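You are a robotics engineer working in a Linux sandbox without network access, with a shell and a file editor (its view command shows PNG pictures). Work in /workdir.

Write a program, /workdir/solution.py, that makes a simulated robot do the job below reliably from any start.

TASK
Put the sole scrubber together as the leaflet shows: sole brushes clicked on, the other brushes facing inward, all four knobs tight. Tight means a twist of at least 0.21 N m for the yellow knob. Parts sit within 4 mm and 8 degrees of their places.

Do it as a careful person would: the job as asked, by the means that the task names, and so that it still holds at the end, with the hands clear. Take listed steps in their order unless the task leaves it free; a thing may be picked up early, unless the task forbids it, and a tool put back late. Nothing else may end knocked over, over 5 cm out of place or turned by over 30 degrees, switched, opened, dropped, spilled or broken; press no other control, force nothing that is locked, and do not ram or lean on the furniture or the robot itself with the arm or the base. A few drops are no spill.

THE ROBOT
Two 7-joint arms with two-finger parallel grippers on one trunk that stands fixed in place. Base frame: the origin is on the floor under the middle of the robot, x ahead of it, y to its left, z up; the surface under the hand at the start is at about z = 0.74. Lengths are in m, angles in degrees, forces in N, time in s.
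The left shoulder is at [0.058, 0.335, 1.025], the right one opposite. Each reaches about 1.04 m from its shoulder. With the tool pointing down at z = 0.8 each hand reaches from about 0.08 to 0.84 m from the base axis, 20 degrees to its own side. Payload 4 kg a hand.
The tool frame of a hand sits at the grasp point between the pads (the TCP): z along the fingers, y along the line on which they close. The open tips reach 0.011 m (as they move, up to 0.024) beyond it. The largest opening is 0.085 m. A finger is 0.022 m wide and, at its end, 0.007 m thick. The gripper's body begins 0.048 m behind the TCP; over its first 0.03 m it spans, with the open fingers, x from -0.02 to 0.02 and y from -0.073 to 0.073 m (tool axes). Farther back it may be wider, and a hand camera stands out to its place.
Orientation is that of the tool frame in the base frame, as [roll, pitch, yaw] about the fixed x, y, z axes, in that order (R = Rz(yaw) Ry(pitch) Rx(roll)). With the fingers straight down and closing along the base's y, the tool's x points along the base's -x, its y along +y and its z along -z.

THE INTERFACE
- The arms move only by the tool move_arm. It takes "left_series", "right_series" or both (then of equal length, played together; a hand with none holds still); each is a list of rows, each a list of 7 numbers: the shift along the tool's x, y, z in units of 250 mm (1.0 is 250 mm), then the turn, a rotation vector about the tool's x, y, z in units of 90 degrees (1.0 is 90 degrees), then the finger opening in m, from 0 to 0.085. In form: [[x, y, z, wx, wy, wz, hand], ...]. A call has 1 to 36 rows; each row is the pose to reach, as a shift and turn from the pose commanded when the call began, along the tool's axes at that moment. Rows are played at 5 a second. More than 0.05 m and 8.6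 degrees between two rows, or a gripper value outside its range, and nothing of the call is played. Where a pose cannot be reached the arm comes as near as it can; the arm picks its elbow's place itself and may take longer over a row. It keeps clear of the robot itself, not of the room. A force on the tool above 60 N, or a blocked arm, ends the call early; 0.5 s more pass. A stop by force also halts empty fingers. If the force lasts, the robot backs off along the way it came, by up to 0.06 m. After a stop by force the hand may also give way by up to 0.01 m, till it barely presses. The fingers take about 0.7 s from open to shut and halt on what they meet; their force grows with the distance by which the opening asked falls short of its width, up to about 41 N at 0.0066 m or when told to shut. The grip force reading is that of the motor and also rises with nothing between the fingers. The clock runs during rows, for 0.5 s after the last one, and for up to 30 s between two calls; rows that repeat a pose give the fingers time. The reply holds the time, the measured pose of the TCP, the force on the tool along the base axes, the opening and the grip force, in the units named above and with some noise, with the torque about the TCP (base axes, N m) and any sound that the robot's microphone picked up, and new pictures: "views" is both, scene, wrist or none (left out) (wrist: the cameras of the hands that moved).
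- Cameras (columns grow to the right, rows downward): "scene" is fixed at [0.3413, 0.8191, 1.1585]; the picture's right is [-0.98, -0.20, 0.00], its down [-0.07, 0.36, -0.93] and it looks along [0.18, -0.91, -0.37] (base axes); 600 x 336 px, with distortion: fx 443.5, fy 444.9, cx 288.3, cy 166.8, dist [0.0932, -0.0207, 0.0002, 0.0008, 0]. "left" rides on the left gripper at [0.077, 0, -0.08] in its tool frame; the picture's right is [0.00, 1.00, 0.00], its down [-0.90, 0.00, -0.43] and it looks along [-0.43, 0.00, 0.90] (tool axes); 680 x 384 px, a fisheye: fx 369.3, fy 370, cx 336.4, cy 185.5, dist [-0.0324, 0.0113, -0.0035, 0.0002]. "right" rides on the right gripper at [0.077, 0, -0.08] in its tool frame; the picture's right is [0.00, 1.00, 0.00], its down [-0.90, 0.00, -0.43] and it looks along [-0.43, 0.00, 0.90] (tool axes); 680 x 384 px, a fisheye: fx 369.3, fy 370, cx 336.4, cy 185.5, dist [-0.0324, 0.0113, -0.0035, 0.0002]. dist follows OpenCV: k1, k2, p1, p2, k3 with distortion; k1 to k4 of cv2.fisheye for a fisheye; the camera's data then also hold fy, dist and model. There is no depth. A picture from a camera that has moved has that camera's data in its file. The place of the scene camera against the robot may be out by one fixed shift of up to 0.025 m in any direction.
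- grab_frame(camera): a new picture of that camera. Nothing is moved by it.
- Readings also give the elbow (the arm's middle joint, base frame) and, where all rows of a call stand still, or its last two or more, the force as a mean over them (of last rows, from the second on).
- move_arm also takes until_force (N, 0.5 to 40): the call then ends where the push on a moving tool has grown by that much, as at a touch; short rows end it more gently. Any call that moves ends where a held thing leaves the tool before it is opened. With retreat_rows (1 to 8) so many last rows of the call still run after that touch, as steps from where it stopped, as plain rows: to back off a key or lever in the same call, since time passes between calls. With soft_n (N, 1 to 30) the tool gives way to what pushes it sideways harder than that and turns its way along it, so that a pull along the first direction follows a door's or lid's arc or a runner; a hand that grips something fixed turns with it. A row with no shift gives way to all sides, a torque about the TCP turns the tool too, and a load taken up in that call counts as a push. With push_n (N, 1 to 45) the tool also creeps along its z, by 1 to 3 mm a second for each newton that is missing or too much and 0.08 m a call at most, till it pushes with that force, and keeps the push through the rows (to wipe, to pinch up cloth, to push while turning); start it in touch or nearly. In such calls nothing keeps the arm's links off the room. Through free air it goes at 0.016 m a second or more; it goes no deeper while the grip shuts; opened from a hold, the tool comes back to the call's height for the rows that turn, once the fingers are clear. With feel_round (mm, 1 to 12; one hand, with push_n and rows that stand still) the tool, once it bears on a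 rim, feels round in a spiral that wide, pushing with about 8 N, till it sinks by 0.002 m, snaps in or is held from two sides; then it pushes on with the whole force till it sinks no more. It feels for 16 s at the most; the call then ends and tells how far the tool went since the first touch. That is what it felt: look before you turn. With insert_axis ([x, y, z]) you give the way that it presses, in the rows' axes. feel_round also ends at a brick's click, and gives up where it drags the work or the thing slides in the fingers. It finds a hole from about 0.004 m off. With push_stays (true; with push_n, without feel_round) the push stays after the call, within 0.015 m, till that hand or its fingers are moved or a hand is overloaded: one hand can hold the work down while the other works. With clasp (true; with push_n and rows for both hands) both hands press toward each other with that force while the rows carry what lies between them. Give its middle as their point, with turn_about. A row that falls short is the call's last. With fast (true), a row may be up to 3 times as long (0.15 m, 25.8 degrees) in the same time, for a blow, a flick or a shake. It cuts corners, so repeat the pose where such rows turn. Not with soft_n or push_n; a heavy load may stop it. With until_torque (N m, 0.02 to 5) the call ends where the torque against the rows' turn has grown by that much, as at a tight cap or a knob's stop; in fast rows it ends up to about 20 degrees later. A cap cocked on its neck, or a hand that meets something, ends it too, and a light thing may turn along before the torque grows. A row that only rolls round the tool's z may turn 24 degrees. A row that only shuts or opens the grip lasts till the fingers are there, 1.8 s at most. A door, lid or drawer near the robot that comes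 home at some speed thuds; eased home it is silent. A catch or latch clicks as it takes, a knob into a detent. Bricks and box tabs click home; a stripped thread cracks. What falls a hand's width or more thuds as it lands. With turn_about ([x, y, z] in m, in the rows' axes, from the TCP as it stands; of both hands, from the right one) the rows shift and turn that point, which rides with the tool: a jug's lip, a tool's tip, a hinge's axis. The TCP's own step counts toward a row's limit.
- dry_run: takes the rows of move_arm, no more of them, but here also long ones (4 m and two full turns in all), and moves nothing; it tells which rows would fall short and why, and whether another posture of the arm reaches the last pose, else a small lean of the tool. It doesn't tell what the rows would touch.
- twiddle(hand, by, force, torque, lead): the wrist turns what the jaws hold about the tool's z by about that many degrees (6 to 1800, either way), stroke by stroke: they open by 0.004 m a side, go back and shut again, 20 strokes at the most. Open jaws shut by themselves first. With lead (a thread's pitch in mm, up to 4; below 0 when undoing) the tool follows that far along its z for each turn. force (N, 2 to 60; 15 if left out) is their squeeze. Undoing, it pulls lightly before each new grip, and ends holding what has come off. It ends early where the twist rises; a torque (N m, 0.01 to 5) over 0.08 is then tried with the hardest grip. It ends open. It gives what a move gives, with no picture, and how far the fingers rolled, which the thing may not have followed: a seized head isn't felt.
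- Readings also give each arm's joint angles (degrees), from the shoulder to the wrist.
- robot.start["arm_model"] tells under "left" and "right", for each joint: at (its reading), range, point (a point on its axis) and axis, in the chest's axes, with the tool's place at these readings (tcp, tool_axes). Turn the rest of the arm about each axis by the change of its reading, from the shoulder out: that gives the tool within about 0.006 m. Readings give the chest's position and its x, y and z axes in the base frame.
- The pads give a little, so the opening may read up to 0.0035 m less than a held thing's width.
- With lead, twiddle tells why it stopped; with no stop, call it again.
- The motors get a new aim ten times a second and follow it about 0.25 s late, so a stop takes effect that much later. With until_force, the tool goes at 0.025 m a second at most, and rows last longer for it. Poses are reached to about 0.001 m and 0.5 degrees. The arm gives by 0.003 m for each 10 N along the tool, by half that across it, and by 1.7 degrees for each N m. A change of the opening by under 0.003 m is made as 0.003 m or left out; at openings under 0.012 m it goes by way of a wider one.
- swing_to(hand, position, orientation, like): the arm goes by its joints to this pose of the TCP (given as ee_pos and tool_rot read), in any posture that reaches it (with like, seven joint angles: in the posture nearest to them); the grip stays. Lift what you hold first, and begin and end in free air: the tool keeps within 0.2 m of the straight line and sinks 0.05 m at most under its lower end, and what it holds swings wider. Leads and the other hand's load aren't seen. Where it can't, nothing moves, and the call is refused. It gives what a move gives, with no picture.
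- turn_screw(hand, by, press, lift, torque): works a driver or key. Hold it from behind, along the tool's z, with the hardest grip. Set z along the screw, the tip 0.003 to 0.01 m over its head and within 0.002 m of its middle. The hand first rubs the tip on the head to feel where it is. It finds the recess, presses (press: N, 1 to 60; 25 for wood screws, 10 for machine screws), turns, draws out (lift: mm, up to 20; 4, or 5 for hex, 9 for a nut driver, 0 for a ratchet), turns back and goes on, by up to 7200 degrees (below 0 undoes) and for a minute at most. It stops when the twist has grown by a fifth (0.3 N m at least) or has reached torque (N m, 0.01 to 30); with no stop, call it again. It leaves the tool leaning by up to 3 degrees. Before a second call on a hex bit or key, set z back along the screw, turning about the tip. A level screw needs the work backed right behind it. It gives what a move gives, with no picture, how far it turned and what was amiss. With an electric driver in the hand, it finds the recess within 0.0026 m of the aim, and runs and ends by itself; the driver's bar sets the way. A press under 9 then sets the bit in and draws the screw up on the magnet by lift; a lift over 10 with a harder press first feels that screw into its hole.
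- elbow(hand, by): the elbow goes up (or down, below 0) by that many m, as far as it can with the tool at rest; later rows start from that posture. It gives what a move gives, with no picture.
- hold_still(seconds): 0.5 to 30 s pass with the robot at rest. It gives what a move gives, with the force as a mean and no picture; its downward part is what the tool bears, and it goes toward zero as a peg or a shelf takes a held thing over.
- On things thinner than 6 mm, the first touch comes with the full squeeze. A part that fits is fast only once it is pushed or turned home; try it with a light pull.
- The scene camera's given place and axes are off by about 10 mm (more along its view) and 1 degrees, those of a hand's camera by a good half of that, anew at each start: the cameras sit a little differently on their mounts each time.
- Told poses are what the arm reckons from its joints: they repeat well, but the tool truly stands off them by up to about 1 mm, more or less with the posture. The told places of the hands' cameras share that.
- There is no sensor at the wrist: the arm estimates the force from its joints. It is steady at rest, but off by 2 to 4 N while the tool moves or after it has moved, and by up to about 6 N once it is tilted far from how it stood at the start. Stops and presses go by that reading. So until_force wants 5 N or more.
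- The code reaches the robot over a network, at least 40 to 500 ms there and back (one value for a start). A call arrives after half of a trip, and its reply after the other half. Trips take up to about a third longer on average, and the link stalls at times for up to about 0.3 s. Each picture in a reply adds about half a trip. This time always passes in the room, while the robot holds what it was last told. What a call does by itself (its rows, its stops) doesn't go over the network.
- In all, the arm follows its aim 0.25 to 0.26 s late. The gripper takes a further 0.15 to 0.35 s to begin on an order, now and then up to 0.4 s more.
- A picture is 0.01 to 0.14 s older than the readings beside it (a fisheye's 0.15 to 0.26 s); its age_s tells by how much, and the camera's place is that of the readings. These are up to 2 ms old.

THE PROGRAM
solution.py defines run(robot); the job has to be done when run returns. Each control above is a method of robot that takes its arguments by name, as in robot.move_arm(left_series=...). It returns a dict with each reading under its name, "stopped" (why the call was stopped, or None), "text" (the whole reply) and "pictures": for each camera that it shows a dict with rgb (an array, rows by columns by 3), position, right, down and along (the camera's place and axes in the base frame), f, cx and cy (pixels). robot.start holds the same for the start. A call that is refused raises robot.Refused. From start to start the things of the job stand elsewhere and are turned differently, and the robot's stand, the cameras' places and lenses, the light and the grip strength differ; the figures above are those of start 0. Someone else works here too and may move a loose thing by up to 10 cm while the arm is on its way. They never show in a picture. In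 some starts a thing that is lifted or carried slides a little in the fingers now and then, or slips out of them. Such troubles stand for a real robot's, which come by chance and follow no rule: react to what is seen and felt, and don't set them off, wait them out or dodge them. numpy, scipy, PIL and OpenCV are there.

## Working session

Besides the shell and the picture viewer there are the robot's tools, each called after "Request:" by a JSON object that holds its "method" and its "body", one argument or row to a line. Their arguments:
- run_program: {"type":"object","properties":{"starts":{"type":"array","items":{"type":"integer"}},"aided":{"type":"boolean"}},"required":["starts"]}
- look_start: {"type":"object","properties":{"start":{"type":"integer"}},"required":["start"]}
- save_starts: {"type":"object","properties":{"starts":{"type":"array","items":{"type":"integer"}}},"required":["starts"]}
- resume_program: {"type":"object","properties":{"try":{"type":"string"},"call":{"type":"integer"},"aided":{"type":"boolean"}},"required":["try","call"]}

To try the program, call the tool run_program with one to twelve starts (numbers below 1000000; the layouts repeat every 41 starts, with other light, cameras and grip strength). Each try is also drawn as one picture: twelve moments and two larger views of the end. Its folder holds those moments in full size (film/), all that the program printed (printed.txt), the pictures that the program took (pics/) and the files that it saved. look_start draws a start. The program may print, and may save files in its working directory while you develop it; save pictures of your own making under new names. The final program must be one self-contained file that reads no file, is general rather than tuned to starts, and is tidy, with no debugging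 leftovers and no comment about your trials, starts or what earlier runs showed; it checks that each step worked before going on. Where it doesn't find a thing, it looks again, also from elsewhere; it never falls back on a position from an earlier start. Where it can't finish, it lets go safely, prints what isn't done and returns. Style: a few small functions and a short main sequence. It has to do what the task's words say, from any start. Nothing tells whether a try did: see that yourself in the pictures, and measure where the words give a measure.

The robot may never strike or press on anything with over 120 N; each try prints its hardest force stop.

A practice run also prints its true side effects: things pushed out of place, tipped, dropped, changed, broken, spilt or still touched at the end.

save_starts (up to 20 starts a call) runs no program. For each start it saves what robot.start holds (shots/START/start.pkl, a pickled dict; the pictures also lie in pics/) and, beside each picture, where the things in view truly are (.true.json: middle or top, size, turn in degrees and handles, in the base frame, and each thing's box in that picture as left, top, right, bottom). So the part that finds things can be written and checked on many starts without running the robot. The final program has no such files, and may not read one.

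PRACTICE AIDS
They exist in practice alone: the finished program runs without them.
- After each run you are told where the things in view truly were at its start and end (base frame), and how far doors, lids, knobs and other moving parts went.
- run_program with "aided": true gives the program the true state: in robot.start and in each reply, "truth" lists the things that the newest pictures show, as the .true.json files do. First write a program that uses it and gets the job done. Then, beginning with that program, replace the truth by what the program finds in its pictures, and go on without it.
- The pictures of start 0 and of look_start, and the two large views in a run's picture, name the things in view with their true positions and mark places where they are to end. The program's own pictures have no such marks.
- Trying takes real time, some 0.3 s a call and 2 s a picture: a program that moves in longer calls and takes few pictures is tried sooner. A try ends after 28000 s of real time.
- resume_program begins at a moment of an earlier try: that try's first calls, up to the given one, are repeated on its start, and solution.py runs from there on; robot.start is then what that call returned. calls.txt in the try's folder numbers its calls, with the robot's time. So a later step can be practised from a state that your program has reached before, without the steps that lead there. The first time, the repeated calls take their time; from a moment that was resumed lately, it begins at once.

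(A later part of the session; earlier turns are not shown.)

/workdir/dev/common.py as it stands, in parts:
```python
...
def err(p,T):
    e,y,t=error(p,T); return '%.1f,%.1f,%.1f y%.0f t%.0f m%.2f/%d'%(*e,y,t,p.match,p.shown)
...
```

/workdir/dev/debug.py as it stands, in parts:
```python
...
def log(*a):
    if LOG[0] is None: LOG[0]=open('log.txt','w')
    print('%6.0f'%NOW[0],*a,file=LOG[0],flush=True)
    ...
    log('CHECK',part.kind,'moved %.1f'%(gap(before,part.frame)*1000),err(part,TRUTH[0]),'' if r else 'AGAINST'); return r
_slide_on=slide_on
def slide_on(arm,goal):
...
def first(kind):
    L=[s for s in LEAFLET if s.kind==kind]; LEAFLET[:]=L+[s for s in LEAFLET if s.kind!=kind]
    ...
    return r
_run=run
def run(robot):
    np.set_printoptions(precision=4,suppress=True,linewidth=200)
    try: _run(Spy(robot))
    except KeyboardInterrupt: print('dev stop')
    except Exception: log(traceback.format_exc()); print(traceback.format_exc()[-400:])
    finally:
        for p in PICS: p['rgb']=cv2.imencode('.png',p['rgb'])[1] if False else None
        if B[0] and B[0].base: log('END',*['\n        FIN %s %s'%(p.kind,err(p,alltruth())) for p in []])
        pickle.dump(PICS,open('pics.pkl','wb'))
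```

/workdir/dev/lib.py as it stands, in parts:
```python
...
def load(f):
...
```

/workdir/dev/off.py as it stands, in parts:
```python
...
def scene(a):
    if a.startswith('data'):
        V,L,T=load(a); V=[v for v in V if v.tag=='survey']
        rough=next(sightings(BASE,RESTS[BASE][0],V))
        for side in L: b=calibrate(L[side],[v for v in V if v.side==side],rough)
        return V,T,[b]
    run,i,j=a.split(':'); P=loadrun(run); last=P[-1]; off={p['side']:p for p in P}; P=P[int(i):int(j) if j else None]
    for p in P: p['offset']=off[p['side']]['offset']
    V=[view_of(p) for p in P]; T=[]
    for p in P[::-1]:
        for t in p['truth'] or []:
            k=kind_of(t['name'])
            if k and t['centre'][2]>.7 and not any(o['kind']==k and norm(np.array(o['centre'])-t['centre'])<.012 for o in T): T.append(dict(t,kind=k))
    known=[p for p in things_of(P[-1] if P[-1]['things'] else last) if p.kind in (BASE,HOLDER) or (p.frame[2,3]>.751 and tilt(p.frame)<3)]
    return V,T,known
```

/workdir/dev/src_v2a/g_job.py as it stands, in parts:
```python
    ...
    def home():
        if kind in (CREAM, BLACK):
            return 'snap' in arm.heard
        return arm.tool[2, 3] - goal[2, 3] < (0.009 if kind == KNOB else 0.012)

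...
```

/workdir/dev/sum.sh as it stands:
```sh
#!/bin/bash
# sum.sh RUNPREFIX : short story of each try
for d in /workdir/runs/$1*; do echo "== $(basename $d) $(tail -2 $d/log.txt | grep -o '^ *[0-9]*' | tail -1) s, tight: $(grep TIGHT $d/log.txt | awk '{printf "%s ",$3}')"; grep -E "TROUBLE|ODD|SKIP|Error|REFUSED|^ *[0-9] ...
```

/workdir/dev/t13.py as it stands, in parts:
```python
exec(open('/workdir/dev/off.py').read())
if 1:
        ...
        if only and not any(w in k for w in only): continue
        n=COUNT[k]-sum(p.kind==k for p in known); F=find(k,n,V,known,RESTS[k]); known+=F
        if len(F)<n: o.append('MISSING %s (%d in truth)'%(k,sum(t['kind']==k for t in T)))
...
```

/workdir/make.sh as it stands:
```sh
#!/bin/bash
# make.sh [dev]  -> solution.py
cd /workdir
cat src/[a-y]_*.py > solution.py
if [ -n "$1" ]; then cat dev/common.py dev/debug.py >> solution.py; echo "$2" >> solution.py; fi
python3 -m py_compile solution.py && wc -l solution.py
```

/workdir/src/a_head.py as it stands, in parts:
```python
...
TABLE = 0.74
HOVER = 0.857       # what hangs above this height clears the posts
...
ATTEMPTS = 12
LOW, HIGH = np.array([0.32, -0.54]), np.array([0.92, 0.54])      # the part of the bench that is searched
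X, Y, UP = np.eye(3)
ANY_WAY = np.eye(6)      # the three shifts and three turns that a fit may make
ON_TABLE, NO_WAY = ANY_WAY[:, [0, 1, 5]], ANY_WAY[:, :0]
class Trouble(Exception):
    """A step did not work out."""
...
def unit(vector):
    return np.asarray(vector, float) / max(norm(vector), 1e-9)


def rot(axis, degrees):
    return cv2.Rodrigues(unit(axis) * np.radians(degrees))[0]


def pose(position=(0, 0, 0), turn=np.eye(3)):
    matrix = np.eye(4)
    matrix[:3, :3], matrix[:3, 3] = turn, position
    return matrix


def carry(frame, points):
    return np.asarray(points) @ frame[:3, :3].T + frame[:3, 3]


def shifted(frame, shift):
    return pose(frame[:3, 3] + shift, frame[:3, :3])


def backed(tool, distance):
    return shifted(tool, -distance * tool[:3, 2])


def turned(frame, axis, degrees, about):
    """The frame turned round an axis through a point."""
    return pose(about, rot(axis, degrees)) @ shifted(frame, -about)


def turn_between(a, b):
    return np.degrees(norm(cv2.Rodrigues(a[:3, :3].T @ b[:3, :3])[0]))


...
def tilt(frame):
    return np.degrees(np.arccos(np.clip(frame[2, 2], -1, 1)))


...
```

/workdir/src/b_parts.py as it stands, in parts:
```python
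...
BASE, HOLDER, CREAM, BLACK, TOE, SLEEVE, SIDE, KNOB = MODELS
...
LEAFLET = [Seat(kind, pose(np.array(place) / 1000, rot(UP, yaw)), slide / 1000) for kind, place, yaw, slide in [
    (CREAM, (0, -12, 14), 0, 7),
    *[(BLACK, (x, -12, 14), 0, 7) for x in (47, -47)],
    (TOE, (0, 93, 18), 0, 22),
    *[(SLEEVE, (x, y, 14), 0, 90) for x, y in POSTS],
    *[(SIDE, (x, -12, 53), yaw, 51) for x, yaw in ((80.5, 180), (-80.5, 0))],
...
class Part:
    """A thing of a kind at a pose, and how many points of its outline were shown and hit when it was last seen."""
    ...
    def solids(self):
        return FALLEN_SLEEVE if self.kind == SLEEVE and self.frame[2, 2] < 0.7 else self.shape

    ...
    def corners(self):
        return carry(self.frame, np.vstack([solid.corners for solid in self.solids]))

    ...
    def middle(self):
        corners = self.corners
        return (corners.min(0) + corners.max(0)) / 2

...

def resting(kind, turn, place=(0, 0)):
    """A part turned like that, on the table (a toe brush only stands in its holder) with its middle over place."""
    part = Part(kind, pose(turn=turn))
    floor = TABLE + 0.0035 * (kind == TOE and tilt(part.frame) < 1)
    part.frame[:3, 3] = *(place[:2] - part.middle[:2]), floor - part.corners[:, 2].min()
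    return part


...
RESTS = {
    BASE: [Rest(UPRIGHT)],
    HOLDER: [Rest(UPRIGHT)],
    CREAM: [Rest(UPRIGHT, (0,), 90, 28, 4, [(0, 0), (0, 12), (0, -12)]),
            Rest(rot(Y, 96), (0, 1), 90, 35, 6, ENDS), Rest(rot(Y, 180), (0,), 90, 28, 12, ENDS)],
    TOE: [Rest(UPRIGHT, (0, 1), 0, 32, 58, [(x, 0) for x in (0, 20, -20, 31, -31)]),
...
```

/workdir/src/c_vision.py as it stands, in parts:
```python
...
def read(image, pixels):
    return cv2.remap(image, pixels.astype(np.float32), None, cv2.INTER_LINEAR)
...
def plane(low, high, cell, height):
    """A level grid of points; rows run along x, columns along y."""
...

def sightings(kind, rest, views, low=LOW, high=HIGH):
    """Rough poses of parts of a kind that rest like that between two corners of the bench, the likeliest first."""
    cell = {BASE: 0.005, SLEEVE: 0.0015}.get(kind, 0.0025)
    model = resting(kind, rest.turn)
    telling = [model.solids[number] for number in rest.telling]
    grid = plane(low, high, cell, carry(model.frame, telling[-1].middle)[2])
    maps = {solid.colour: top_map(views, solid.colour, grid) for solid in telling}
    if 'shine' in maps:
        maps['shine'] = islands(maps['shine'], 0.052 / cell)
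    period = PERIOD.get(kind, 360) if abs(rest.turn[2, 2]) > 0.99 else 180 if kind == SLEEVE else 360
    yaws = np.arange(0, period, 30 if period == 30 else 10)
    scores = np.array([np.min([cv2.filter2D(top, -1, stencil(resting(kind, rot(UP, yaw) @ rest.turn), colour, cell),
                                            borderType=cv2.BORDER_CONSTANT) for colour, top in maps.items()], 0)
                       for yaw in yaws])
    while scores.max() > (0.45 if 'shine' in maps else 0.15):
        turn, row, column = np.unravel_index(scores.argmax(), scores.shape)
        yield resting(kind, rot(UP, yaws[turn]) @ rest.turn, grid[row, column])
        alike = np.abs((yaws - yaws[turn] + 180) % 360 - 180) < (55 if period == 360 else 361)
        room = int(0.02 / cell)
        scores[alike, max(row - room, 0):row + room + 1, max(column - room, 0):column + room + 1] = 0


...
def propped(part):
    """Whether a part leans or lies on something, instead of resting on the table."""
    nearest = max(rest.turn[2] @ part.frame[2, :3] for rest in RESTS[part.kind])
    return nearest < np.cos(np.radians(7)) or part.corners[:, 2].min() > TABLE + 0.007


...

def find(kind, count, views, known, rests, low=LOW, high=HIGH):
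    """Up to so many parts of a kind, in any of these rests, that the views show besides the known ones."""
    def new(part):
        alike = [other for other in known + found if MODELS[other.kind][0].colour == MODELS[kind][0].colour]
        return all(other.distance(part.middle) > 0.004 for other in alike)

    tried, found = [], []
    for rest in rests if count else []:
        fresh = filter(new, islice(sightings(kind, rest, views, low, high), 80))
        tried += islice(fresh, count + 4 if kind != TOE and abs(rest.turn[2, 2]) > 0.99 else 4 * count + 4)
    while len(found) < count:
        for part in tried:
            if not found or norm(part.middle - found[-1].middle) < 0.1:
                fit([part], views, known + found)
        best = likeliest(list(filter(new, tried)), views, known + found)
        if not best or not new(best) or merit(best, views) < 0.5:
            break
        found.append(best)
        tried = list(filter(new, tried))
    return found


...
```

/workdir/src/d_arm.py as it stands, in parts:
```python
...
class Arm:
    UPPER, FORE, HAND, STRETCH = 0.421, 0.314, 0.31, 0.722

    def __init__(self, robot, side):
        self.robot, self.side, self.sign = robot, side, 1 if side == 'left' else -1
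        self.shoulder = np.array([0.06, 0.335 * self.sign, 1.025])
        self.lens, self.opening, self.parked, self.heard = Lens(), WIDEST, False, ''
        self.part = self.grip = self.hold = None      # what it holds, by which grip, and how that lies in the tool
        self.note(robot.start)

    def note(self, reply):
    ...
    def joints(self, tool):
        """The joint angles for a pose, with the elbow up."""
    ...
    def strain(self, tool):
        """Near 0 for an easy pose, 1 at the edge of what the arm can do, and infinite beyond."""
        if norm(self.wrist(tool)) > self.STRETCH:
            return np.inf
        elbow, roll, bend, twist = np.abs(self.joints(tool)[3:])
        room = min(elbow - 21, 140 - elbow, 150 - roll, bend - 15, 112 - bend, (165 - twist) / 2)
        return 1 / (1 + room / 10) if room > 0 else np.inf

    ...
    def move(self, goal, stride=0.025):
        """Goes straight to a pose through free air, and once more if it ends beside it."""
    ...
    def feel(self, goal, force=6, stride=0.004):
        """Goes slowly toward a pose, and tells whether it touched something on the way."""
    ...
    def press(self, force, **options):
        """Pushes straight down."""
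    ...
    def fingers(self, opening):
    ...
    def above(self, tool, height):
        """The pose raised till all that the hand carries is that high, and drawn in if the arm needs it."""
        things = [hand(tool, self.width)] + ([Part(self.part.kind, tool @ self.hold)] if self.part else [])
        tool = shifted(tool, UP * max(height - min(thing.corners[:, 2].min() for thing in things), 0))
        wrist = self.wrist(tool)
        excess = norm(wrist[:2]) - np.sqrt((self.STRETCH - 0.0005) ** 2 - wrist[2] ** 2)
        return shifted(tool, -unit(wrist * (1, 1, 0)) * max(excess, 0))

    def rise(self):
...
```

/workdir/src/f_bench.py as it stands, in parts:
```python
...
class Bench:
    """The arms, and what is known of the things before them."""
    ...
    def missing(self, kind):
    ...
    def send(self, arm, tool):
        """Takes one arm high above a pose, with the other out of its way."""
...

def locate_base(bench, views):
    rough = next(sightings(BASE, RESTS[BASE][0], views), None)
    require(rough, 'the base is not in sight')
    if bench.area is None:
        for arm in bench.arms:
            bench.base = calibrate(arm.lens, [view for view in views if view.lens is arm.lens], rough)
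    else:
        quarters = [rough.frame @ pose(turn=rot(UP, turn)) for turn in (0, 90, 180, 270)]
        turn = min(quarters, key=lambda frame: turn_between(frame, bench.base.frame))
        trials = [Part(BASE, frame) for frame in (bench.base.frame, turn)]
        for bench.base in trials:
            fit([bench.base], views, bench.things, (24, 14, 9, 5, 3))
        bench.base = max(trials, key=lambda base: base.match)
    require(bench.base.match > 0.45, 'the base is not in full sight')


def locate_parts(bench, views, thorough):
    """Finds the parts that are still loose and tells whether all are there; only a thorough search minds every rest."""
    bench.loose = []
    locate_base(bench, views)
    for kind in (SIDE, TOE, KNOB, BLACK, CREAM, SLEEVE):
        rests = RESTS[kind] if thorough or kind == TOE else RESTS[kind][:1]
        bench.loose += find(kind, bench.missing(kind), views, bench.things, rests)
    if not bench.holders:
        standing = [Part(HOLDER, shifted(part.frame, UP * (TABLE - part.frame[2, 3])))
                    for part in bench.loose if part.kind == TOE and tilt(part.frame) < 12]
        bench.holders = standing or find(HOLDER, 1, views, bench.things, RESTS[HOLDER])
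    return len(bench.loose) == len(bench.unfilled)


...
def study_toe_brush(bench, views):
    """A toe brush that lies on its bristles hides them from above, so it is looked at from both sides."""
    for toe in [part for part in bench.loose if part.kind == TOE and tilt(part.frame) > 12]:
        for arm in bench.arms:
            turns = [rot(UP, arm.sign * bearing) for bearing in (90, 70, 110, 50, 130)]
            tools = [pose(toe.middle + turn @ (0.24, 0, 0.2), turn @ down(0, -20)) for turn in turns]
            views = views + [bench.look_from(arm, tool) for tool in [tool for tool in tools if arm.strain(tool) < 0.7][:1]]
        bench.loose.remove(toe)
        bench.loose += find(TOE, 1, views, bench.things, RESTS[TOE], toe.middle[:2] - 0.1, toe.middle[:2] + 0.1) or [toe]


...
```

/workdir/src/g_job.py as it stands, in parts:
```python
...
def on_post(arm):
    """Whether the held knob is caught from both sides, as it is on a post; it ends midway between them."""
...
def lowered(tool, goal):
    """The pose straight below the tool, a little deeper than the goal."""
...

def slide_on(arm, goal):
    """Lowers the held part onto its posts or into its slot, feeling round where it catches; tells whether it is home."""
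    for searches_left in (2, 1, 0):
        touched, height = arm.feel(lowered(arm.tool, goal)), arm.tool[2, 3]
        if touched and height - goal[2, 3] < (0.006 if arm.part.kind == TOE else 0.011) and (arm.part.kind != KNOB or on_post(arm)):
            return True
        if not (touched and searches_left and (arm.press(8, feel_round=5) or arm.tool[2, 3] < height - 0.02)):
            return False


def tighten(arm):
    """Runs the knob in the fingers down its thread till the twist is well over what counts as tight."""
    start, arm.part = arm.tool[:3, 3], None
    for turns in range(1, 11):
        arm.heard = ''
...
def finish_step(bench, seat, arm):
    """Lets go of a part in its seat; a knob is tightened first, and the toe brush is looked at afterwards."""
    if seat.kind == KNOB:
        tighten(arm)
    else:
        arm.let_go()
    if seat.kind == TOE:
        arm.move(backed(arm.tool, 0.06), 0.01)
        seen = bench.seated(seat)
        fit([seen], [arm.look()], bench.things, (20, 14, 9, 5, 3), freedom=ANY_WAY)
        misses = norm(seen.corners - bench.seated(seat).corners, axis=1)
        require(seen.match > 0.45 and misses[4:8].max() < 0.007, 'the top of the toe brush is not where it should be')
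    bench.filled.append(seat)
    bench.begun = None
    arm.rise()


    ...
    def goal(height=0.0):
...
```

```bash
cd /workdir && cp -r src dev/src_v2b && python3 - <<'E'
import re
def sub(f,a,b,n=1):
    s=open(f).read(); assert s.count(a)>=1,(f,a); open(f,'w').write(s.replace(a,b) if n==0 else s.replace(a,b,n))
sub('src/a_head.py',"""LOW, HIGH = np.array([0.32, -0.54]), np.array([0.92, 0.54])      # the part of the bench that is searched
""","""FLOORS = TABLE + np.array([0, 0.014, 0.047])      # the table, the base's plate, the bristles of the sole brushes on it
""")
sub('src/b_parts.py','''def resting(kind, turn, place=(0, 0)):
    """A part turned like that, on the table (a toe brush only stands in its holder) with its middle over place."""
    part = Part(kind, pose(turn=turn))
    floor = TABLE + 0.0035 * (kind == TOE and tilt(part.frame) < 1)
''','''def resting(kind, turn, place=(0, 0), floor=TABLE):
    """A part turned like that, on a floor (a toe brush only stands in its holder) with its middle over place."""
    part = Part(kind, pose(turn=turn))
    floor += 0.0035 * (kind == TOE and tilt(part.frame) < 1)
''')
sub('src/c_vision.py','''def sightings(kind, rest, views, low=LOW, high=HIGH):
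    """Rough poses of parts of a kind that rest like that between two corners of the bench, the likeliest first."""
    cell = {BASE: 0.005, SLEEVE: 0.0015}.get(kind, 0.0025)
    model = resting(kind, rest.turn)
    telling = [model.solids[number] for number in rest.telling]
    grid = plane(low, high, cell, carry(model.frame, telling[-1].middle)[2])
''','''Patch = namedtuple('Patch', 'floor low high')      # a level place to search: its height and two corners
WHOLE_BENCH = Patch(TABLE, np.array([0.32, -0.54]), np.array([0.92, 0.54]))


def sightings(kind, rest, views, patch):
    """Rough poses of parts of a kind that rest like that on a patch, the likeliest first."""
    cell = {BASE: 0.005, SLEEVE: 0.0015}.get(kind, 0.0025)
    model = resting(kind, rest.turn, floor=patch.floor)
    telling = [model.solids[number] for number in rest.telling]
    grid = plane(patch.low, patch.high, cell, carry(model.frame, telling[-1].middle)[2])
''')
sub('src/c_vision.py',"yield resting(kind, rot(UP, yaws[turn]) @ rest.turn, grid[row, column])","yield resting(kind, rot(UP, yaws[turn]) @ rest.turn, grid[row, column], patch.floor)")
sub('src/c_vision.py','''    """Whether a part leans or lies on something, instead of resting on the table."""
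    nearest = max(rest.turn[2] @ part.frame[2, :3] for rest in RESTS[part.kind])
    return nearest < np.cos(np.radians(7)) or part.corners[:, 2].min() > TABLE + 0.007
''','''    """Whether a part leans or lies on something, instead of resting on a floor."""
    nearest = max(rest.turn[2] @ part.frame[2, :3] for rest in RESTS[part.kind])
    return nearest < np.cos(np.radians(7)) or np.abs(part.corners[:, 2].min() - FLOORS).min() > 0.005
''')
sub('src/c_vision.py','''def find(kind, count, views, known, rests, low=LOW, high=HIGH):
    """Up to so many parts of a kind, in any of these rests, that the views show besides the known ones."""''','''def find(kind, count, views, known, rests, patches):
    """Up to so many parts of a kind, in any of these rests and patches, that the views show besides the known ones."""''')
sub('src/c_vision.py','''    for rest in rests if count else []:
        fresh = filter(new, islice(sightings(kind, rest, views, low, high), 80))''','''    for rest, patch in product(rests if count else [], patches):
        fresh = filter(new, islice(sightings(kind, rest, views, patch), 80))''')
sub('src/f_bench.py',"sightings(BASE, RESTS[BASE][0], views)","sightings(BASE, RESTS[BASE][0], views, WHOLE_BENCH)")
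sub('src/f_bench.py','''    locate_base(bench, views)
    for kind in (SIDE, TOE, KNOB, BLACK, CREAM, SLEEVE):
        rests = RESTS[kind] if thorough or kind == TOE else RESTS[kind][:1]
        bench.loose += find(kind, bench.missing(kind), views, bench.things, rests)
''','''    locate_base(bench, views)
    plate = bench.base.corners[:, :2]
    raised = [Patch(floor, plate.min(0) - 0.03, plate.max(0) + 0.03) for floor in FLOORS[1:]]
    for kind in (SIDE, TOE, KNOB, BLACK, CREAM, SLEEVE):
        rests = RESTS[kind] if thorough or kind == TOE else RESTS[kind][:1]
        bench.loose += find(kind, bench.missing(kind), views, bench.things, rests, [WHOLE_BENCH, *raised * thorough])
''')
sub('src/f_bench.py',"find(HOLDER, 1, views, bench.things, RESTS[HOLDER])","find(HOLDER, 1, views, bench.things, RESTS[HOLDER], [WHOLE_BENCH])")
sub('src/f_bench.py','''        bench.loose += find(TOE, 1, views, bench.things, RESTS[TOE], toe.middle[:2] - 0.1, toe.middle[:2] + 0.1) or [toe]
''','''        patches = [Patch(floor, toe.middle - 0.1, toe.middle + 0.1) for floor in FLOORS[FLOORS < toe.middle[2] - 0.012]]
        bench.loose += find(TOE, 1, views, bench.things, RESTS[TOE], patches) or [toe]
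''')
sub('src/d_arm.py','''        """The pose raised till all that the hand carries is that high, and drawn in if the arm needs it."""''','''        """The pose raised till all that the hand carries is that high; drawn in and straightened if the arm needs it."""''')
sub('src/d_arm.py','''        return shifted(tool, -unit(wrist * (1, 1, 0)) * max(excess, 0))
''','''        tool = shifted(tool, -unit(wrist * (1, 1, 0)) * max(excess, 0))
        if self.joints(tool)[5] > self.BEND + 1 and tilt(tool) < 175:
            return self.above(turned(tool, np.cross(UP, tool[:3, 2]), 3, tool[:3, 3]), height)
        return tool
''')
sub('src/d_arm.py',"    UPPER, FORE, HAND, STRETCH = 0.421, 0.314, 0.31, 0.722\n","    UPPER, FORE, HAND, STRETCH, BEND = 0.421, 0.314, 0.31, 0.722, 112\n")
sub('src/d_arm.py',"112 - bend","self.BEND - bend")
sub('src/g_job.py','''def slide_on(arm, goal):
    """Lowers the held part onto its posts or into its slot, feeling round where it catches; tells whether it is home."""
    for searches_left in (2, 1, 0):
        touched, height = arm.feel(lowered(arm.tool, goal)), arm.tool[2, 3]
        if touched and height - goal[2, 3] < (0.006 if arm.part.kind == TOE else 0.011) and (arm.part.kind != KNOB or on_post(arm)):
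            return True
        if not (touched and searches_left and (arm.press(8, feel_round=5) or arm.tool[2, 3] < height - 0.02)):
            return False
''','''def slide_on(arm, goal):
    """Lowers the held part onto its posts or into its slot, feeling round where it catches; tells whether it is home."""
    kind = arm.part.kind
    touched = arm.feel(shifted(arm.tool, -UP * 0.016), stride=0.001)
    for searches_left in (2, 1, 0):
        touched, height = touched or arm.feel(lowered(arm.tool, goal)), arm.tool[2, 3]
        if not touched or norm((arm.tool - goal)[:2, 3]) > 0.006 or turn_between(arm.tool, goal) > 6:
            return False
        if height - goal[2, 3] < (0.006 if kind == TOE else 0.011) and (kind != KNOB or on_post(arm)):
            return True
        if not (searches_left and (arm.press(8, feel_round=4) or arm.tool[2, 3] < height - 0.02)):
            return False
        touched = False
''')
sub('src/g_job.py','''    """Lets go of a part in its seat; a knob is tightened first, and the toe brush is looked at afterwards."""''','''    """Lets go of a part in its seat; a knob is tightened first, and a brush that does not click is looked at."""''')
sub('src/g_job.py','''    if seat.kind == TOE:
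        arm.move(backed(arm.tool, 0.06), 0.01)''','''    if seat.kind in (TOE, SIDE):
        arm.move(backed(arm.tool, 0.06), 0.01)''')
sub('src/g_job.py',"'the top of the toe brush is not where it should be')","f'the top of the {seat.kind} is not where it should be')")
sub('dev/off.py',"sightings(BASE,RESTS[BASE][0],V)","sightings(BASE,RESTS[BASE][0],V,WHOLE_BENCH)")
sub('dev/t13.py',"F=find(k,n,V,known,RESTS[k])","pl=known[0].corners[:,:2]; F=find(k,n,V,known,RESTS[k],[WHOLE_BENCH]+[Patch(f,pl.min(0)-.03,pl.max(0)+.03) for f in FLOORS[1:]])")
E
cat dev/lib.py | head -20; ./make.sh; time python3 dev/t13.py 031_start6:56:72
```

```text
import glob,pickle,time,sys
exec(''.join(open(f).read() for f in sorted(glob.glob('/workdir/src/[a-y]_*.py'))))
exec(open('/workdir/dev/common.py').read())
def load(f):
    D=pickle.load(open(f,'rb')); L={s:Lens() for s in('left','right')}; V=[]; T=[]
    for d in D:
        v=View(d,L[d['side']],hand(pose(d['p'],Rotation.from_euler('xyz',d['rpy'],degrees=True).as_matrix()),d.get('opening',0.085))); v.side=d['side']; v.tag=d['tag']; V.append(v)
        for t in d['truth']:
            k=kind_of(t['name'])
            if k and not any(o['kind']==k and np.linalg.norm(np.array(o['centre'])-t['centre'])<.01 for o in T): T.append(dict(t,kind=k))
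    return V,L,T
1435 solution.py
031_start6:56:72 33s
real	0m35.853s
user	0m35.940s
sys	0m0.480s
```

```bash
cd /workdir && python3 - <<'E'
s=open('dev/debug.py').read()
s=s.replace("_run=run\n","""STATES={}; RESUME=[None]; DROP=[]; RNG=np.random.default_rng(1); SPY=[None]
def snap(b,where):
    idx=lambda s:[i for i,o in enumerate(LEAFLET) if o is s][0]
    if b.base is None or any(a.part for a in b.arms): return
    STATES[SPY[0].n]=dict(where=where,filled=[idx(s) for s in b.filled],begun=b.begun and idx(b.begun),base=b.base.frame.tolist(),holders=[p.frame.tolist() for p in b.holders],
        loose=[(p.kind,p.frame.tolist()) for p in b.loose],area=b.area and [a.tolist() for a in b.area],arms=[(a.lens.offset.tolist(),np.array(a.lens.white).tolist(),a.opening,a.parked) for a in b.arms])
    log('STATE',SPY[0].n,where)
_fns=fill_next_seat
def fill_next_seat(b): snap(b,'fill'); return _fns(b)
_ts=take_stock
def take_stock(b):
    if RESUME[0] and RESUME[0].pop('where',0) in('fill','stocked'): return
    snap(b,'stock'); _ts(b); snap(b,'stocked')
_init2=Bench.__init__
def init2(b,r):
    _init2(b,r); S=RESUME[0]; SPY[0]=r
    RNG.bit_generator.state=np.random.default_rng(int(r.start['left_ee_pos'][0]*1e4)+int(r.start['right_ee_pos'][1]*-1e4)).bit_generator.state
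    if S:
        r.n=S['n']; b.filled=[LEAFLET[i] for i in S['filled']]; b.begun=None if S['begun'] is None else LEAFLET[S['begun']]; b.base=Part(BASE,np.array(S['base']))
        b.holders=[Part(HOLDER,np.array(f)) for f in S['holders']]; b.loose=[Part(k,np.array(f)) for k,f in S['loose']]; b.area=S['area'] and tuple(map(np.array,S['area']))
        for a,(o,w,op,pk) in zip(b.arms,S['arms']): a.lens.offset,a.lens.white,a.opening,a.parked=np.array(o),np.float32(w),op,pk
Bench.__init__=init2
_mount=mount
def mount(b,seat,way):
    if seat.kind in DROP:
        DROP.remove(seat.kind); arm=way.arm
        toward=unit((arm.tool[:3,3]-way.frame[:3,3])*(1,1,0)); d=RNG.uniform(0,.07)*(RNG.random()<.7)
        g=shifted(way.frame@inv(arm.hold),toward*d+RNG.normal(size=3)*(.006,.006,0)); b.send(arm,g)
        if RNG.random()<.4: arm.move(arm.above(g,HOVER))
        arm.part=None; arm.fingers(arm.width+.02); raise Trouble('TESTDROP %s %.0f mm off'%(seat.kind,d*1000))
    return _mount(b,seat,way)
_run=run
""")
s=s.replace("pickle.dump(PICS,open('pics.pkl','wb'))","pickle.dump(PICS,open('pics.pkl','wb')); pickle.dump(STATES,open('states.pkl','wb'))")
s=s.replace("_slide_on=slide_on","""_fit=fit
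def fit(parts,views,others=(),reaches=(10,7,4,3),lens=None,freedom=ON_TABLE):
    f=parts[0].corners; _fit(parts,views,others,reaches,lens,freedom)
    if reaches==(20,14,9,5,3): log('SEATED',parts[0].kind,'miss %.1f'%(1000*norm(parts[0].corners-f,axis=1)[4:8].max()),err(parts[0],TRUTH[0]))
_slide_on=slide_on""")
open('dev/debug.py','w').write(s)
open('dev/res.sh','w').write('''#!/bin/bash
# res.sh RUN CALL [extra] : dev build that takes up the bench state saved at that call
cd /workdir
S=$(python3 -c "
import pickle,glob
s=pickle.load(open(glob.glob('runs/$1*')[0]+'/states.pkl','rb'))[$2]; s['n']=$2; print('RESUME[0]='+repr(s).replace('np.float64','float').replace('np.True_','True'))")
./make.sh dev "$S; $3"
''')
E
chmod +x dev/res.sh; sed -i 's/TROUBLE|ODD|SKIP/TROUBLE|ODD|SKIP|SEATED/' dev/sum.sh; ./make.sh dev "QUICK[0]=True; ATTEMPTS=7; DROP+=[SLEEVE,SLEEVE,SIDE,KNOB]"
```

```text
1587 solution.py
```

Request:
{"method": "run_program", "body": {
  "starts": [17,18,19,23],
  "aided": true
}}

```text
start 17: the program ran to its end; ended at 1708 s after 616 calls; force stops 0; side effects: none; picture: runs/035_start17/film.png
truly, at the start (base frame, m): scrubber base middle [0.583, -0.08, 0.792], turned -94.0 degrees; red toe brush middle [0.554, 0.165, 0.786], turned -90.0 degrees; blue side brush middle [0.638, -0.258, 0.76], turned -88.0 degrees; blue side brush middle [0.763, -0.359, 0.76], turned 89.0 degrees; spacer sleeve middle [0.46, 0.235, 0.759], turned 167.0 degrees; spacer sleeve middle [0.51, -0.236, 0.759], turned 143.0 degrees; spacer sleeve middle [0.552, -0.352, 0.759], turned 25.0 degrees; spacer sleeve middle [0.63, -0.346, 0.759], turned 134.0 degrees; black sole brush middle [0.694, 0.096, 0.758], turned -94.0 degrees; cream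 sole brush middle [0.763, 0.233, 0.758], turned -79.0 degrees; black sole brush middle [0.673, 0.161, 0.758], turned -87.0 degrees; yellow knob middle [0.488, 0.13, 0.75], turned 55.0 degrees; yellow knob middle [0.415, 0.022, 0.75], turned -57.0 degrees; yellow knob middle [0.428, -0.08, 0.75], turned 105.0 degrees; yellow knob middle [0.454, -0.246, 0.75], turned 26.0 degrees; red tape gun middle [0.597, 0.374, 0.769], turned 10.0 degrees
truly, at the end (base frame, m): scrubber base middle [0.583, -0.08, 0.792], turned -94.0 degrees; red toe brush middle [0.667, -0.085, 0.8], turned -94.0 degrees; blue side brush middle [0.638, -0.258, 0.76], turned -88.0 degrees; blue side brush middle [0.763, -0.359, 0.76], turned 89.0 degrees; spacer sleeve middle [0.46, 0.235, 0.759], turned 167.0 degrees; spacer sleeve middle [0.51, -0.236, 0.759], turned 143.0 degrees; spacer sleeve middle [0.552, -0.352, 0.759], turned 25.0 degrees; spacer sleeve middle [0.63, -0.346, 0.759], turned 134.0 degrees; black sole brush middle [0.575, -0.032, 0.772], turned -94.0 degrees; cream sole brush middle [0.571, -0.079, 0.772], turned -94.0 degrees; black sole brush middle [0.568, -0.126, 0.772], turned -94.0 degrees; yellow knob middle [0.489, 0.128, 0.75], turned 56.0 degrees; yellow knob middle [0.415, 0.022, 0.75], turned -57.0 degrees; yellow knob middle [0.428, -0.08, 0.75], turned 105.0 degrees; yellow knob middle [0.454, -0.246, 0.75], turned 26.0 degrees; brown carton right bottom flap middle [0.508, 0.57, 0.744], turned to -0.0 degrees (shut 90.0, open 0.0)
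truly, parts that move: brown carton right bottom flap turns from 90 (shut) to 0 (open) degrees: -0 at the start, -0 to -0 on the way, -0 at the end
the black sole brush is not where it was
the top of the toe brush is not where it should be
the toe brush is not where it was
the top of the toe brush is not where it should be
the top of the toe brush is not where it should be
the toe brush is not where it was
the top of the toe brush is not where it should be
Not done: toe brush, sleeve, sleeve, sleeve, sleeve, side brush, side brush, knob, knob, knob, knob

start 18: the program ran to its end; ended at 1601 s after 606 calls; force stops 0; side effects: none; picture: runs/035_start18/film.png
truly, at the start (base frame, m): scrubber base middle [0.605, -0.088, 0.792], turned -88.0 degrees; red toe brush middle [0.413, 0.013, 0.756], turned -121.0 degrees; blue side brush middle [0.617, -0.254, 0.76], turned -87.0 degrees; blue side brush middle [0.663, -0.399, 0.76], turned -162.0 degrees; spacer sleeve middle [0.399, -0.191, 0.759], turned 17.0 degrees; spacer sleeve middle [0.467, 0.111, 0.759], turned 118.0 degrees; spacer sleeve middle [0.458, -0.172, 0.759], turned -67.0 degrees; spacer sleeve middle [0.471, -0.268, 0.759], turned -65.0 degrees; black sole brush middle [0.668, 0.086, 0.758], turned -102.0 degrees; cream sole brush middle [0.68, 0.246, 0.758], turned -96.0 degrees; black sole brush middle [0.655, 0.164, 0.758], turned -91.0 degrees; yellow knob middle [0.447, 0.177, 0.75], turned -178.0 degrees; yellow knob middle [0.396, 0.23, 0.75], turned -179.0 degrees; yellow knob middle [0.396, -0.284, 0.75], turned 166.0 degrees; yellow knob middle [0.453, -0.359, 0.75], turned 108.0 degrees; red tape gun middle [0.547, 0.374, 0.769], turned 10.0 degrees
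truly, at the end (base frame, m): scrubber base middle [0.605, -0.088, 0.792], turned -88.0 degrees; red toe brush middle [0.688, -0.085, 0.8], turned -88.0 degrees; blue side brush middle [0.617, -0.254, 0.76], turned -87.0 degrees; blue side brush middle [0.595, -0.056, 0.81], turned -91.0 degrees; spacer sleeve middle [0.537, 0.003, 0.773], turned -100.0 degrees; spacer sleeve middle [0.64, 0.007, 0.773], turned -44.0 degrees; spacer sleeve middle [0.545, -0.185, 0.773], turned -53.0 degrees; spacer sleeve middle [0.649, -0.181, 0.773], turned 21.0 degrees; black sole brush middle [0.595, -0.135, 0.772], turned -88.0 degrees; cream sole brush middle [0.593, -0.088, 0.772], turned -88.0 degrees; black sole brush middle [0.591, -0.042, 0.772], turned -88.0 degrees; yellow knob middle [0.447, 0.177, 0.75], turned -178.0 degrees; yellow knob middle [0.396, 0.23, 0.75], turned -179.0 degrees; yellow knob middle [0.396, -0.284, 0.75], turned 167.0 degrees; yellow knob middle [0.453, -0.359, 0.75], turned 108.0 degrees; brown carton right bottom flap middle [0.458, 0.57, 0.744], turned to -0.0 degrees (shut 90.0, open 0.0)
truly, parts that move: brown carton right bottom flap turns from 90 (shut) to 0 (open) degrees: -0 at the start, -0 to -0 on the way, -0 at the end; brown carton back bottom flap turns from 90 (shut) to 0 (open) degrees: 0 at the start, 0 to 0 on the way, 0 at the end
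the black sole brush is not where it was
the top of the toe brush is not where it should be
TESTDROP sleeve 36 mm off
TESTDROP sleeve 0 mm off
the sleeve slipped out of the fingers
the sleeve slipped out of the fingers
TESTDROP side brush 46 mm off
Not done: side brush, side brush, knob, knob, knob, knob

start 19: the program ran to its end; ended at 2219 s after 797 calls; force stops 0; side effects: none; picture: runs/035_start19/film.png
truly, at the start (base frame, m): scrubber base middle [0.653, -0.068, 0.792], turned -87.0 degrees; red toe brush middle [0.604, 0.165, 0.786], turned -90.0 degrees; blue side brush middle [0.601, -0.253, 0.76], turned -82.0 degrees; blue side brush middle [0.592, -0.395, 0.76], turned -164.0 degrees; spacer sleeve middle [0.551, 0.197, 0.759], turned 114.0 degrees; spacer sleeve middle [0.54, 0.137, 0.759], turned 173.0 degrees; spacer sleeve middle [0.478, -0.231, 0.759], turned 96.0 degrees; spacer sleeve middle [0.49, -0.319, 0.759], turned -119.0 degrees; black sole brush middle [0.731, 0.095, 0.758], turned -89.0 degrees; cream sole brush middle [0.742, 0.245, 0.758], turned -84.0 degrees; black sole brush middle [0.742, 0.191, 0.758], turned -92.0 degrees; yellow knob middle [0.468, -0.083, 0.75], turned 17.0 degrees; yellow knob middle [0.547, 0.083, 0.75], turned 4.0 degrees; yellow knob middle [0.503, -0.15, 0.75], turned -10.0 degrees; yellow knob middle [0.734, -0.319, 0.75], turned -163.0 degrees; lace spool middle [0.635, -0.54, 0.752], turned 90.0 degrees
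truly, at the end (base frame, m): scrubber base middle [0.653, -0.068, 0.792], turned -87.0 degrees; red toe brush middle [0.737, -0.065, 0.8], turned -87.0 degrees; blue side brush middle [0.637, 0.011, 0.813], turned -88.0 degrees; blue side brush middle [0.645, -0.149, 0.813], turned 93.0 degrees; spacer sleeve middle [0.584, 0.022, 0.773], turned 24.0 degrees; spacer sleeve middle [0.698, -0.16, 0.773], turned 52.0 degrees; spacer sleeve middle [0.689, 0.027, 0.773], turned 73.0 degrees; spacer sleeve middle [0.594, -0.166, 0.774], turned -129.0 degrees; black sole brush middle [0.643, -0.116, 0.772], turned -87.0 degrees; cream sole brush middle [0.641, -0.069, 0.772], turned -87.0 degrees; black sole brush middle [0.639, -0.022, 0.772], turned -87.0 degrees; yellow knob middle [0.593, -0.165, 0.85], turned -58.0 degrees; yellow knob middle [0.689, 0.027, 0.85], turned -58.0 degrees; yellow knob middle [0.697, -0.161, 0.85], turned 122.0 degrees; yellow knob middle [0.585, 0.022, 0.85], turned -177.0 degrees; brown carton right bottom flap middle [0.558, 0.57, 0.744], turned to -0.0 degrees (shut 90.0, open 0.0)
truly, parts that move: brown carton right bottom flap turns from 90 (shut) to 0 (open) degrees: -0 at the start, -0 to -0 on the way, -0 at the end; brown carton back bottom flap turns from 90 (shut) to 0 (open) degrees: 0 at the start, 0 to 0 on the way, 0 at the end
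TESTDROP sleeve 0 mm off
TESTDROP sleeve 49 mm off
the sleeve does not go into its place
TESTDROP side brush 46 mm off
the side brush slipped out of the fingers
TESTDROP knob 46 mm off
The scrubber is together.

start 23: the program ran to its end; ended at 1945 s after 742 calls; force stops 0; side effects: sc knob2 on the floor; picture: runs/035_start23/film.png
truly, at the start (base frame, m): scrubber base middle [0.681, -0.072, 0.792], turned -88.0 degrees; red toe brush middle [0.588, 0.211, 0.77], turned 112.0 degrees; blue side brush middle [0.779, -0.238, 0.76], turned -84.0 degrees; blue side brush middle [0.817, -0.369, 0.76], turned -164.0 degrees; spacer sleeve middle [0.598, 0.085, 0.759], turned -122.0 degrees; spacer sleeve middle [0.829, -0.044, 0.759], turned 63.0 degrees; spacer sleeve middle [0.476, 0.109, 0.759], turned 135.0 degrees; spacer sleeve middle [0.667, -0.223, 0.759], turned -171.0 degrees; black sole brush middle [0.732, 0.103, 0.758], turned -95.0 degrees; cream sole brush middle [0.709, 0.253, 0.758], turned -89.0 degrees; black sole brush middle [0.749, 0.187, 0.758], turned -86.0 degrees; yellow knob middle [0.527, 0.111, 0.75], turned -60.0 degrees; yellow knob middle [0.501, 0.197, 0.75], turned -61.0 degrees; yellow knob middle [0.514, 0.017, 0.75], turned 85.0 degrees; yellow knob middle [0.512, -0.205, 0.75], turned 88.0 degrees; lace spool middle [0.635, -0.54, 0.752], turned 90.0 degrees
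truly, at the end (base frame, m): scrubber base middle [0.648, -0.056, 0.792], turned -93.0 degrees; red toe brush middle [0.732, -0.062, 0.8], turned -93.0 degrees; blue side brush middle [0.632, -0.135, 0.813], turned 87.0 degrees; blue side brush middle [0.641, 0.024, 0.813], turned -93.0 degrees; spacer sleeve middle [0.59, 0.042, 0.773], turned -128.0 degrees; spacer sleeve middle [0.694, 0.036, 0.773], turned 69.0 degrees; spacer sleeve middle [0.579, -0.146, 0.773], turned 150.0 degrees; spacer sleeve middle [0.684, -0.152, 0.773], turned 65.0 degrees; black sole brush middle [0.634, -0.103, 0.772], turned -93.0 degrees; cream sole brush middle [0.636, -0.056, 0.772], turned -93.0 degrees; black sole brush middle [0.639, -0.009, 0.772], turned -93.0 degrees; yellow knob middle [0.579, -0.147, 0.85], turned 57.0 degrees; yellow knob middle [0.589, 0.041, 0.85], turned -122.0 degrees; yellow knob middle [0.683, -0.152, 0.85], turned 178.0 degrees; brown carton right bottom flap middle [0.558, 0.57, 0.744], turned to -0.0 degrees (shut 90.0, open 0.0); brown carton back bottom flap middle [0.554, 0.605, 0.751], turned to 0.0 degrees (shut 90.0, open 0.0)
truly, parts that move: brown carton right bottom flap turns from 90 (shut) to 0 (open) degrees: -0 at the start, -0 to -0 on the way, -0 at the end; brown carton back bottom flap turns from 90 (shut) to 0 (open) degrees: 0 at the start, 0 to 0 on the way, 0 at the end
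the fingers did not close on the knob as they should
TESTDROP sleeve 9 mm off
TESTDROP sleeve 0 mm off
the sleeve did not come down as it should
TESTDROP side brush 0 mm off
TESTDROP knob 0 mm off
a knob is not in sight
Not done: knob
```

```bash
cd /workdir; dev/sum.sh 035 130
```

```text
== 035_start17   1708 s, tight: 
 194 CHECK black sole brush moved 0.0 -65.4,5.7,0.0 y-0 t0 m0.00/94 AGAINST
 194 TROUBLE the black sole brush is not where it was
 577 SEATED toe brush miss 7.9 -3.4,-1.2,-1.2 y-2 t0 m0.50/96
 577 TROUBLE the top of the toe brush is not where it should be
 680 relocate toe brush base
 758 CHECK toe brush moved 0.0 -3.0,-23.0,16.0 y1 t-42 m0.26/145 AGAINST
 758 TROUBLE the toe brush is not where it was
 ODD red toe brush [0.499, 0.104, 0.77] yaw 179.0 tilt 42
 973 SEATED toe brush miss 10.7 -1.1,-0.1,3.2 y-1 t7 m0.83/103
 973 TROUBLE the top of the toe brush is not where it should be
 1243 SEATED toe brush miss 9.7 1.5,-2.7,-3.9 y1 t1 m0.86/98
 1243 TROUBLE the top of the toe brush is not where it should be
 1343 relocate toe brush base
 1423 CHECK toe brush moved 0.0 -3.0,-21.0,16.0 y-2 t-42 m0.21/95 AGAINST
 1423 TROUBLE the toe brush is not where it was
 ODD red toe brush [0.519, 0.102, 0.77] yaw -178.0 tilt 42
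 1699 SEATED toe brush miss 10.5 -0.8,-1.1,2.7 y-0 t7 m0.83/99
 1699 TROUBLE the top of the toe brush is not where it should be
== 035_start18   1601 s, tight: 
 ODD red toe brush [0.413, 0.013, 0.756] yaw -121.0 tilt 90
 131 CHECK cream sole brush moved 0.0 1.6,-0.3,-0.4 y-0 t0 m0.24/29 AGAINST
 148 CHECK black sole brush moved 0.0 31.6,-49.4,0.0 y-1 t0 m0.00/98 AGAINST
 148 TROUBLE the black sole brush is not where it was
 ODD red toe brush [0.413, 0.013, 0.756] yaw -121.0 tilt 90
 402 hand_over left
 459 CHECK toe brush moved 0.0 -0.3,-0.9,-1.3 y0 t0 m0.38/73 AGAINST
 471 SEATED toe brush miss 8.7 -1.4,-1.0,3.2 y-0 t5 m0.87/124
 471 TROUBLE the top of the toe brush is not where it should be
 644 CHECK toe brush moved 0.0 -1.2,-1.5,0.6 y0 t-1 m0.35/78 AGAINST
 664 SEATED toe brush miss 6.3 -2.8,-1.6,2.1 y-0 t1 m0.87/119
 688 heard: thud']
 688 TROUBLE TESTDROP sleeve 36 mm off
 ODD spacer sleeve [0.504, -0.365, 0.75] yaw -7.0 tilt 90
 841 TROUBLE TESTDROP sleeve 0 mm off
 ODD spacer sleeve [0.504, -0.365, 0.75] yaw -7.0 tilt 90 
 ODD spacer sleeve [0.435, -0.159, 0.75] yaw -73.0 tilt 90
 1066 relocate sleeve base
 1092 TROUBLE the sleeve slipped out of the fingers
 ODD spacer sleeve [0.504, -0.365, 0.75] yaw -7.0 tilt 90 
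 ODD spacer sleeve [0.45, -0.191, 0.75] yaw -161.0 tilt 90
 1194 relocate sleeve base
 1254 #467 swing r [0.4427, -0.0804, 0.9537] [180, 1, 51] w 0.0072 F [-2, 1, -1] stopped (right hand): the held thing left the too
 1254 TROUBLE the sleeve slipped out of the fingers
 ODD spacer sleeve [0.504, -0.365, 0.75] yaw -7.0 tilt 90 
 ODD spacer sleeve [0.369, -0.232, 0.75] yaw -23.0 tilt 90
 1353 relocate sleeve base
 1475 relocate sleeve base
 1596 TROUBLE TESTDROP side brush 46 mm off
== 035_start19   2219 s, tight: 
 261 SEATED toe brush miss 1.6 -1.4,-0.1,-0.5 y-0 t2 m0.94/102
 289 TROUBLE TESTDROP sleeve 0 mm off
 448 heard: thud']
 448 TROUBLE TESTDROP sleeve 49 mm off
 ODD spacer sleeve [0.53, -0.199, 0.75] yaw 127.0 tilt 90
 807 TROUBLE the sleeve does not go into its place
 ODD spacer sleeve [0.53, -0.199, 0.75] yaw 127.0 tilt 90
 1028 relocate sleeve base
 ODD spacer sleeve [0.488, 0.004, 0.75] yaw 0.0 tilt 90
 1178 relocate sleeve base
 1339 TROUBLE TESTDROP side brush 46 mm off
 ODD blue side brush [0.644, -0.228, 0.765] yaw 79.0 tilt 90 
 ODD spacer sleeve [0.689, 0.028, 0.773] yaw 74.0 tilt 180
 1492 TROUBLE the side brush slipped out of the fingers
 ODD blue side brush [0.644, -0.228, 0.765] yaw 79.0 tilt 90 
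 ODD spacer sleeve [0.689, 0.028, 0.773] yaw 74.0 tilt 180
 1684 SEATED side brush miss 4.9 1.5,-1.5,1.7 y-1 t1 m0.86/221
 1690 CHECK side brush moved 0.0 0.6,-0.4,0.0 y-0 t0 m0.31/198 AGAINST
 1694 CHECK side brush moved 0.0 0.6,-0.4,0.0 y-0 t0 m0.29/156 AGAINST
 1704 hand_over right
 1750 REFUSED swing_to it found no way there; nothing moved
 1786 SEATED side brush miss 4.1 -2.6,0.8,1.6 y0 t0 m0.90/220
 1816 heard: thud']
 1816 TROUBLE TESTDROP knob 46 mm off
 ODD spacer sleeve [0.689, 0.027, 0.773] yaw 73.0 tilt 180
 2036 OFF_POST
== 035_start23   1945 s, tight: 
 ODD red toe brush [0.588, 0.211, 0.77] yaw 112.0 tilt 42
 104 relocate knob base
 133 TROUBLE the fingers did not close on the knob as they should
 ODD red toe brush [0.588, 0.211, 0.77] yaw 112.0 tilt 42
 288 drag_base
 442 relocate sleeve base
 485 relocate toe brush base
 605 SEATED toe brush miss 4.1 -1.5,1.5,1.9 y-0 t4 m0.93/105
 633 heard: thud']
 633 TROUBLE TESTDROP sleeve 9 mm off
 ODD spacer sleeve [0.574, -0.191, 0.75] yaw -35.0 tilt 90
 790 heard: thud']
 790 TROUBLE TESTDROP sleeve 0 mm off
 ODD spacer sleeve [0.574, -0.191, 0.75] yaw -35.0 tilt 90
 1066 relocate sleeve base
 1104 TROUBLE the sleeve did not come down as it should
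 1315 TROUBLE TESTDROP side brush 0 mm off
 ODD blue side brush [0.636, -0.046, 0.81] yaw 87.0 tilt 176
 1472 CHECK side brush moved 0.0 1.7,-0.0,-3.6 y0 t-180 m0.38/130 AGAINST
 1496 SEATED side brush miss 2.4 2.0,-0.7,0.0 y-0 t-179 m0.82/221
 1498 relocate side brush base
 1533 CHECK side brush moved 0.0 -0.0,-4.9,1.9 y0 t-10 m0.31/143 AGAINST
 1604 SEATED side brush miss 2.9 -1.0,-0.8,1.7 y0 t0 m0.89/222
 1642 heard: thud']
 1642 TROUBLE TESTDROP knob 0 mm off
 1643 heard: thud, thud']
 ODD blue side brush [0.632, -0.135, 0.813] yaw 87.0 tilt 178 
 ODD yellow knob [0.364, 0.463, 0.014] yaw 105.0 tilt 90
 1940 TROUBLE a knob is not in sight
```

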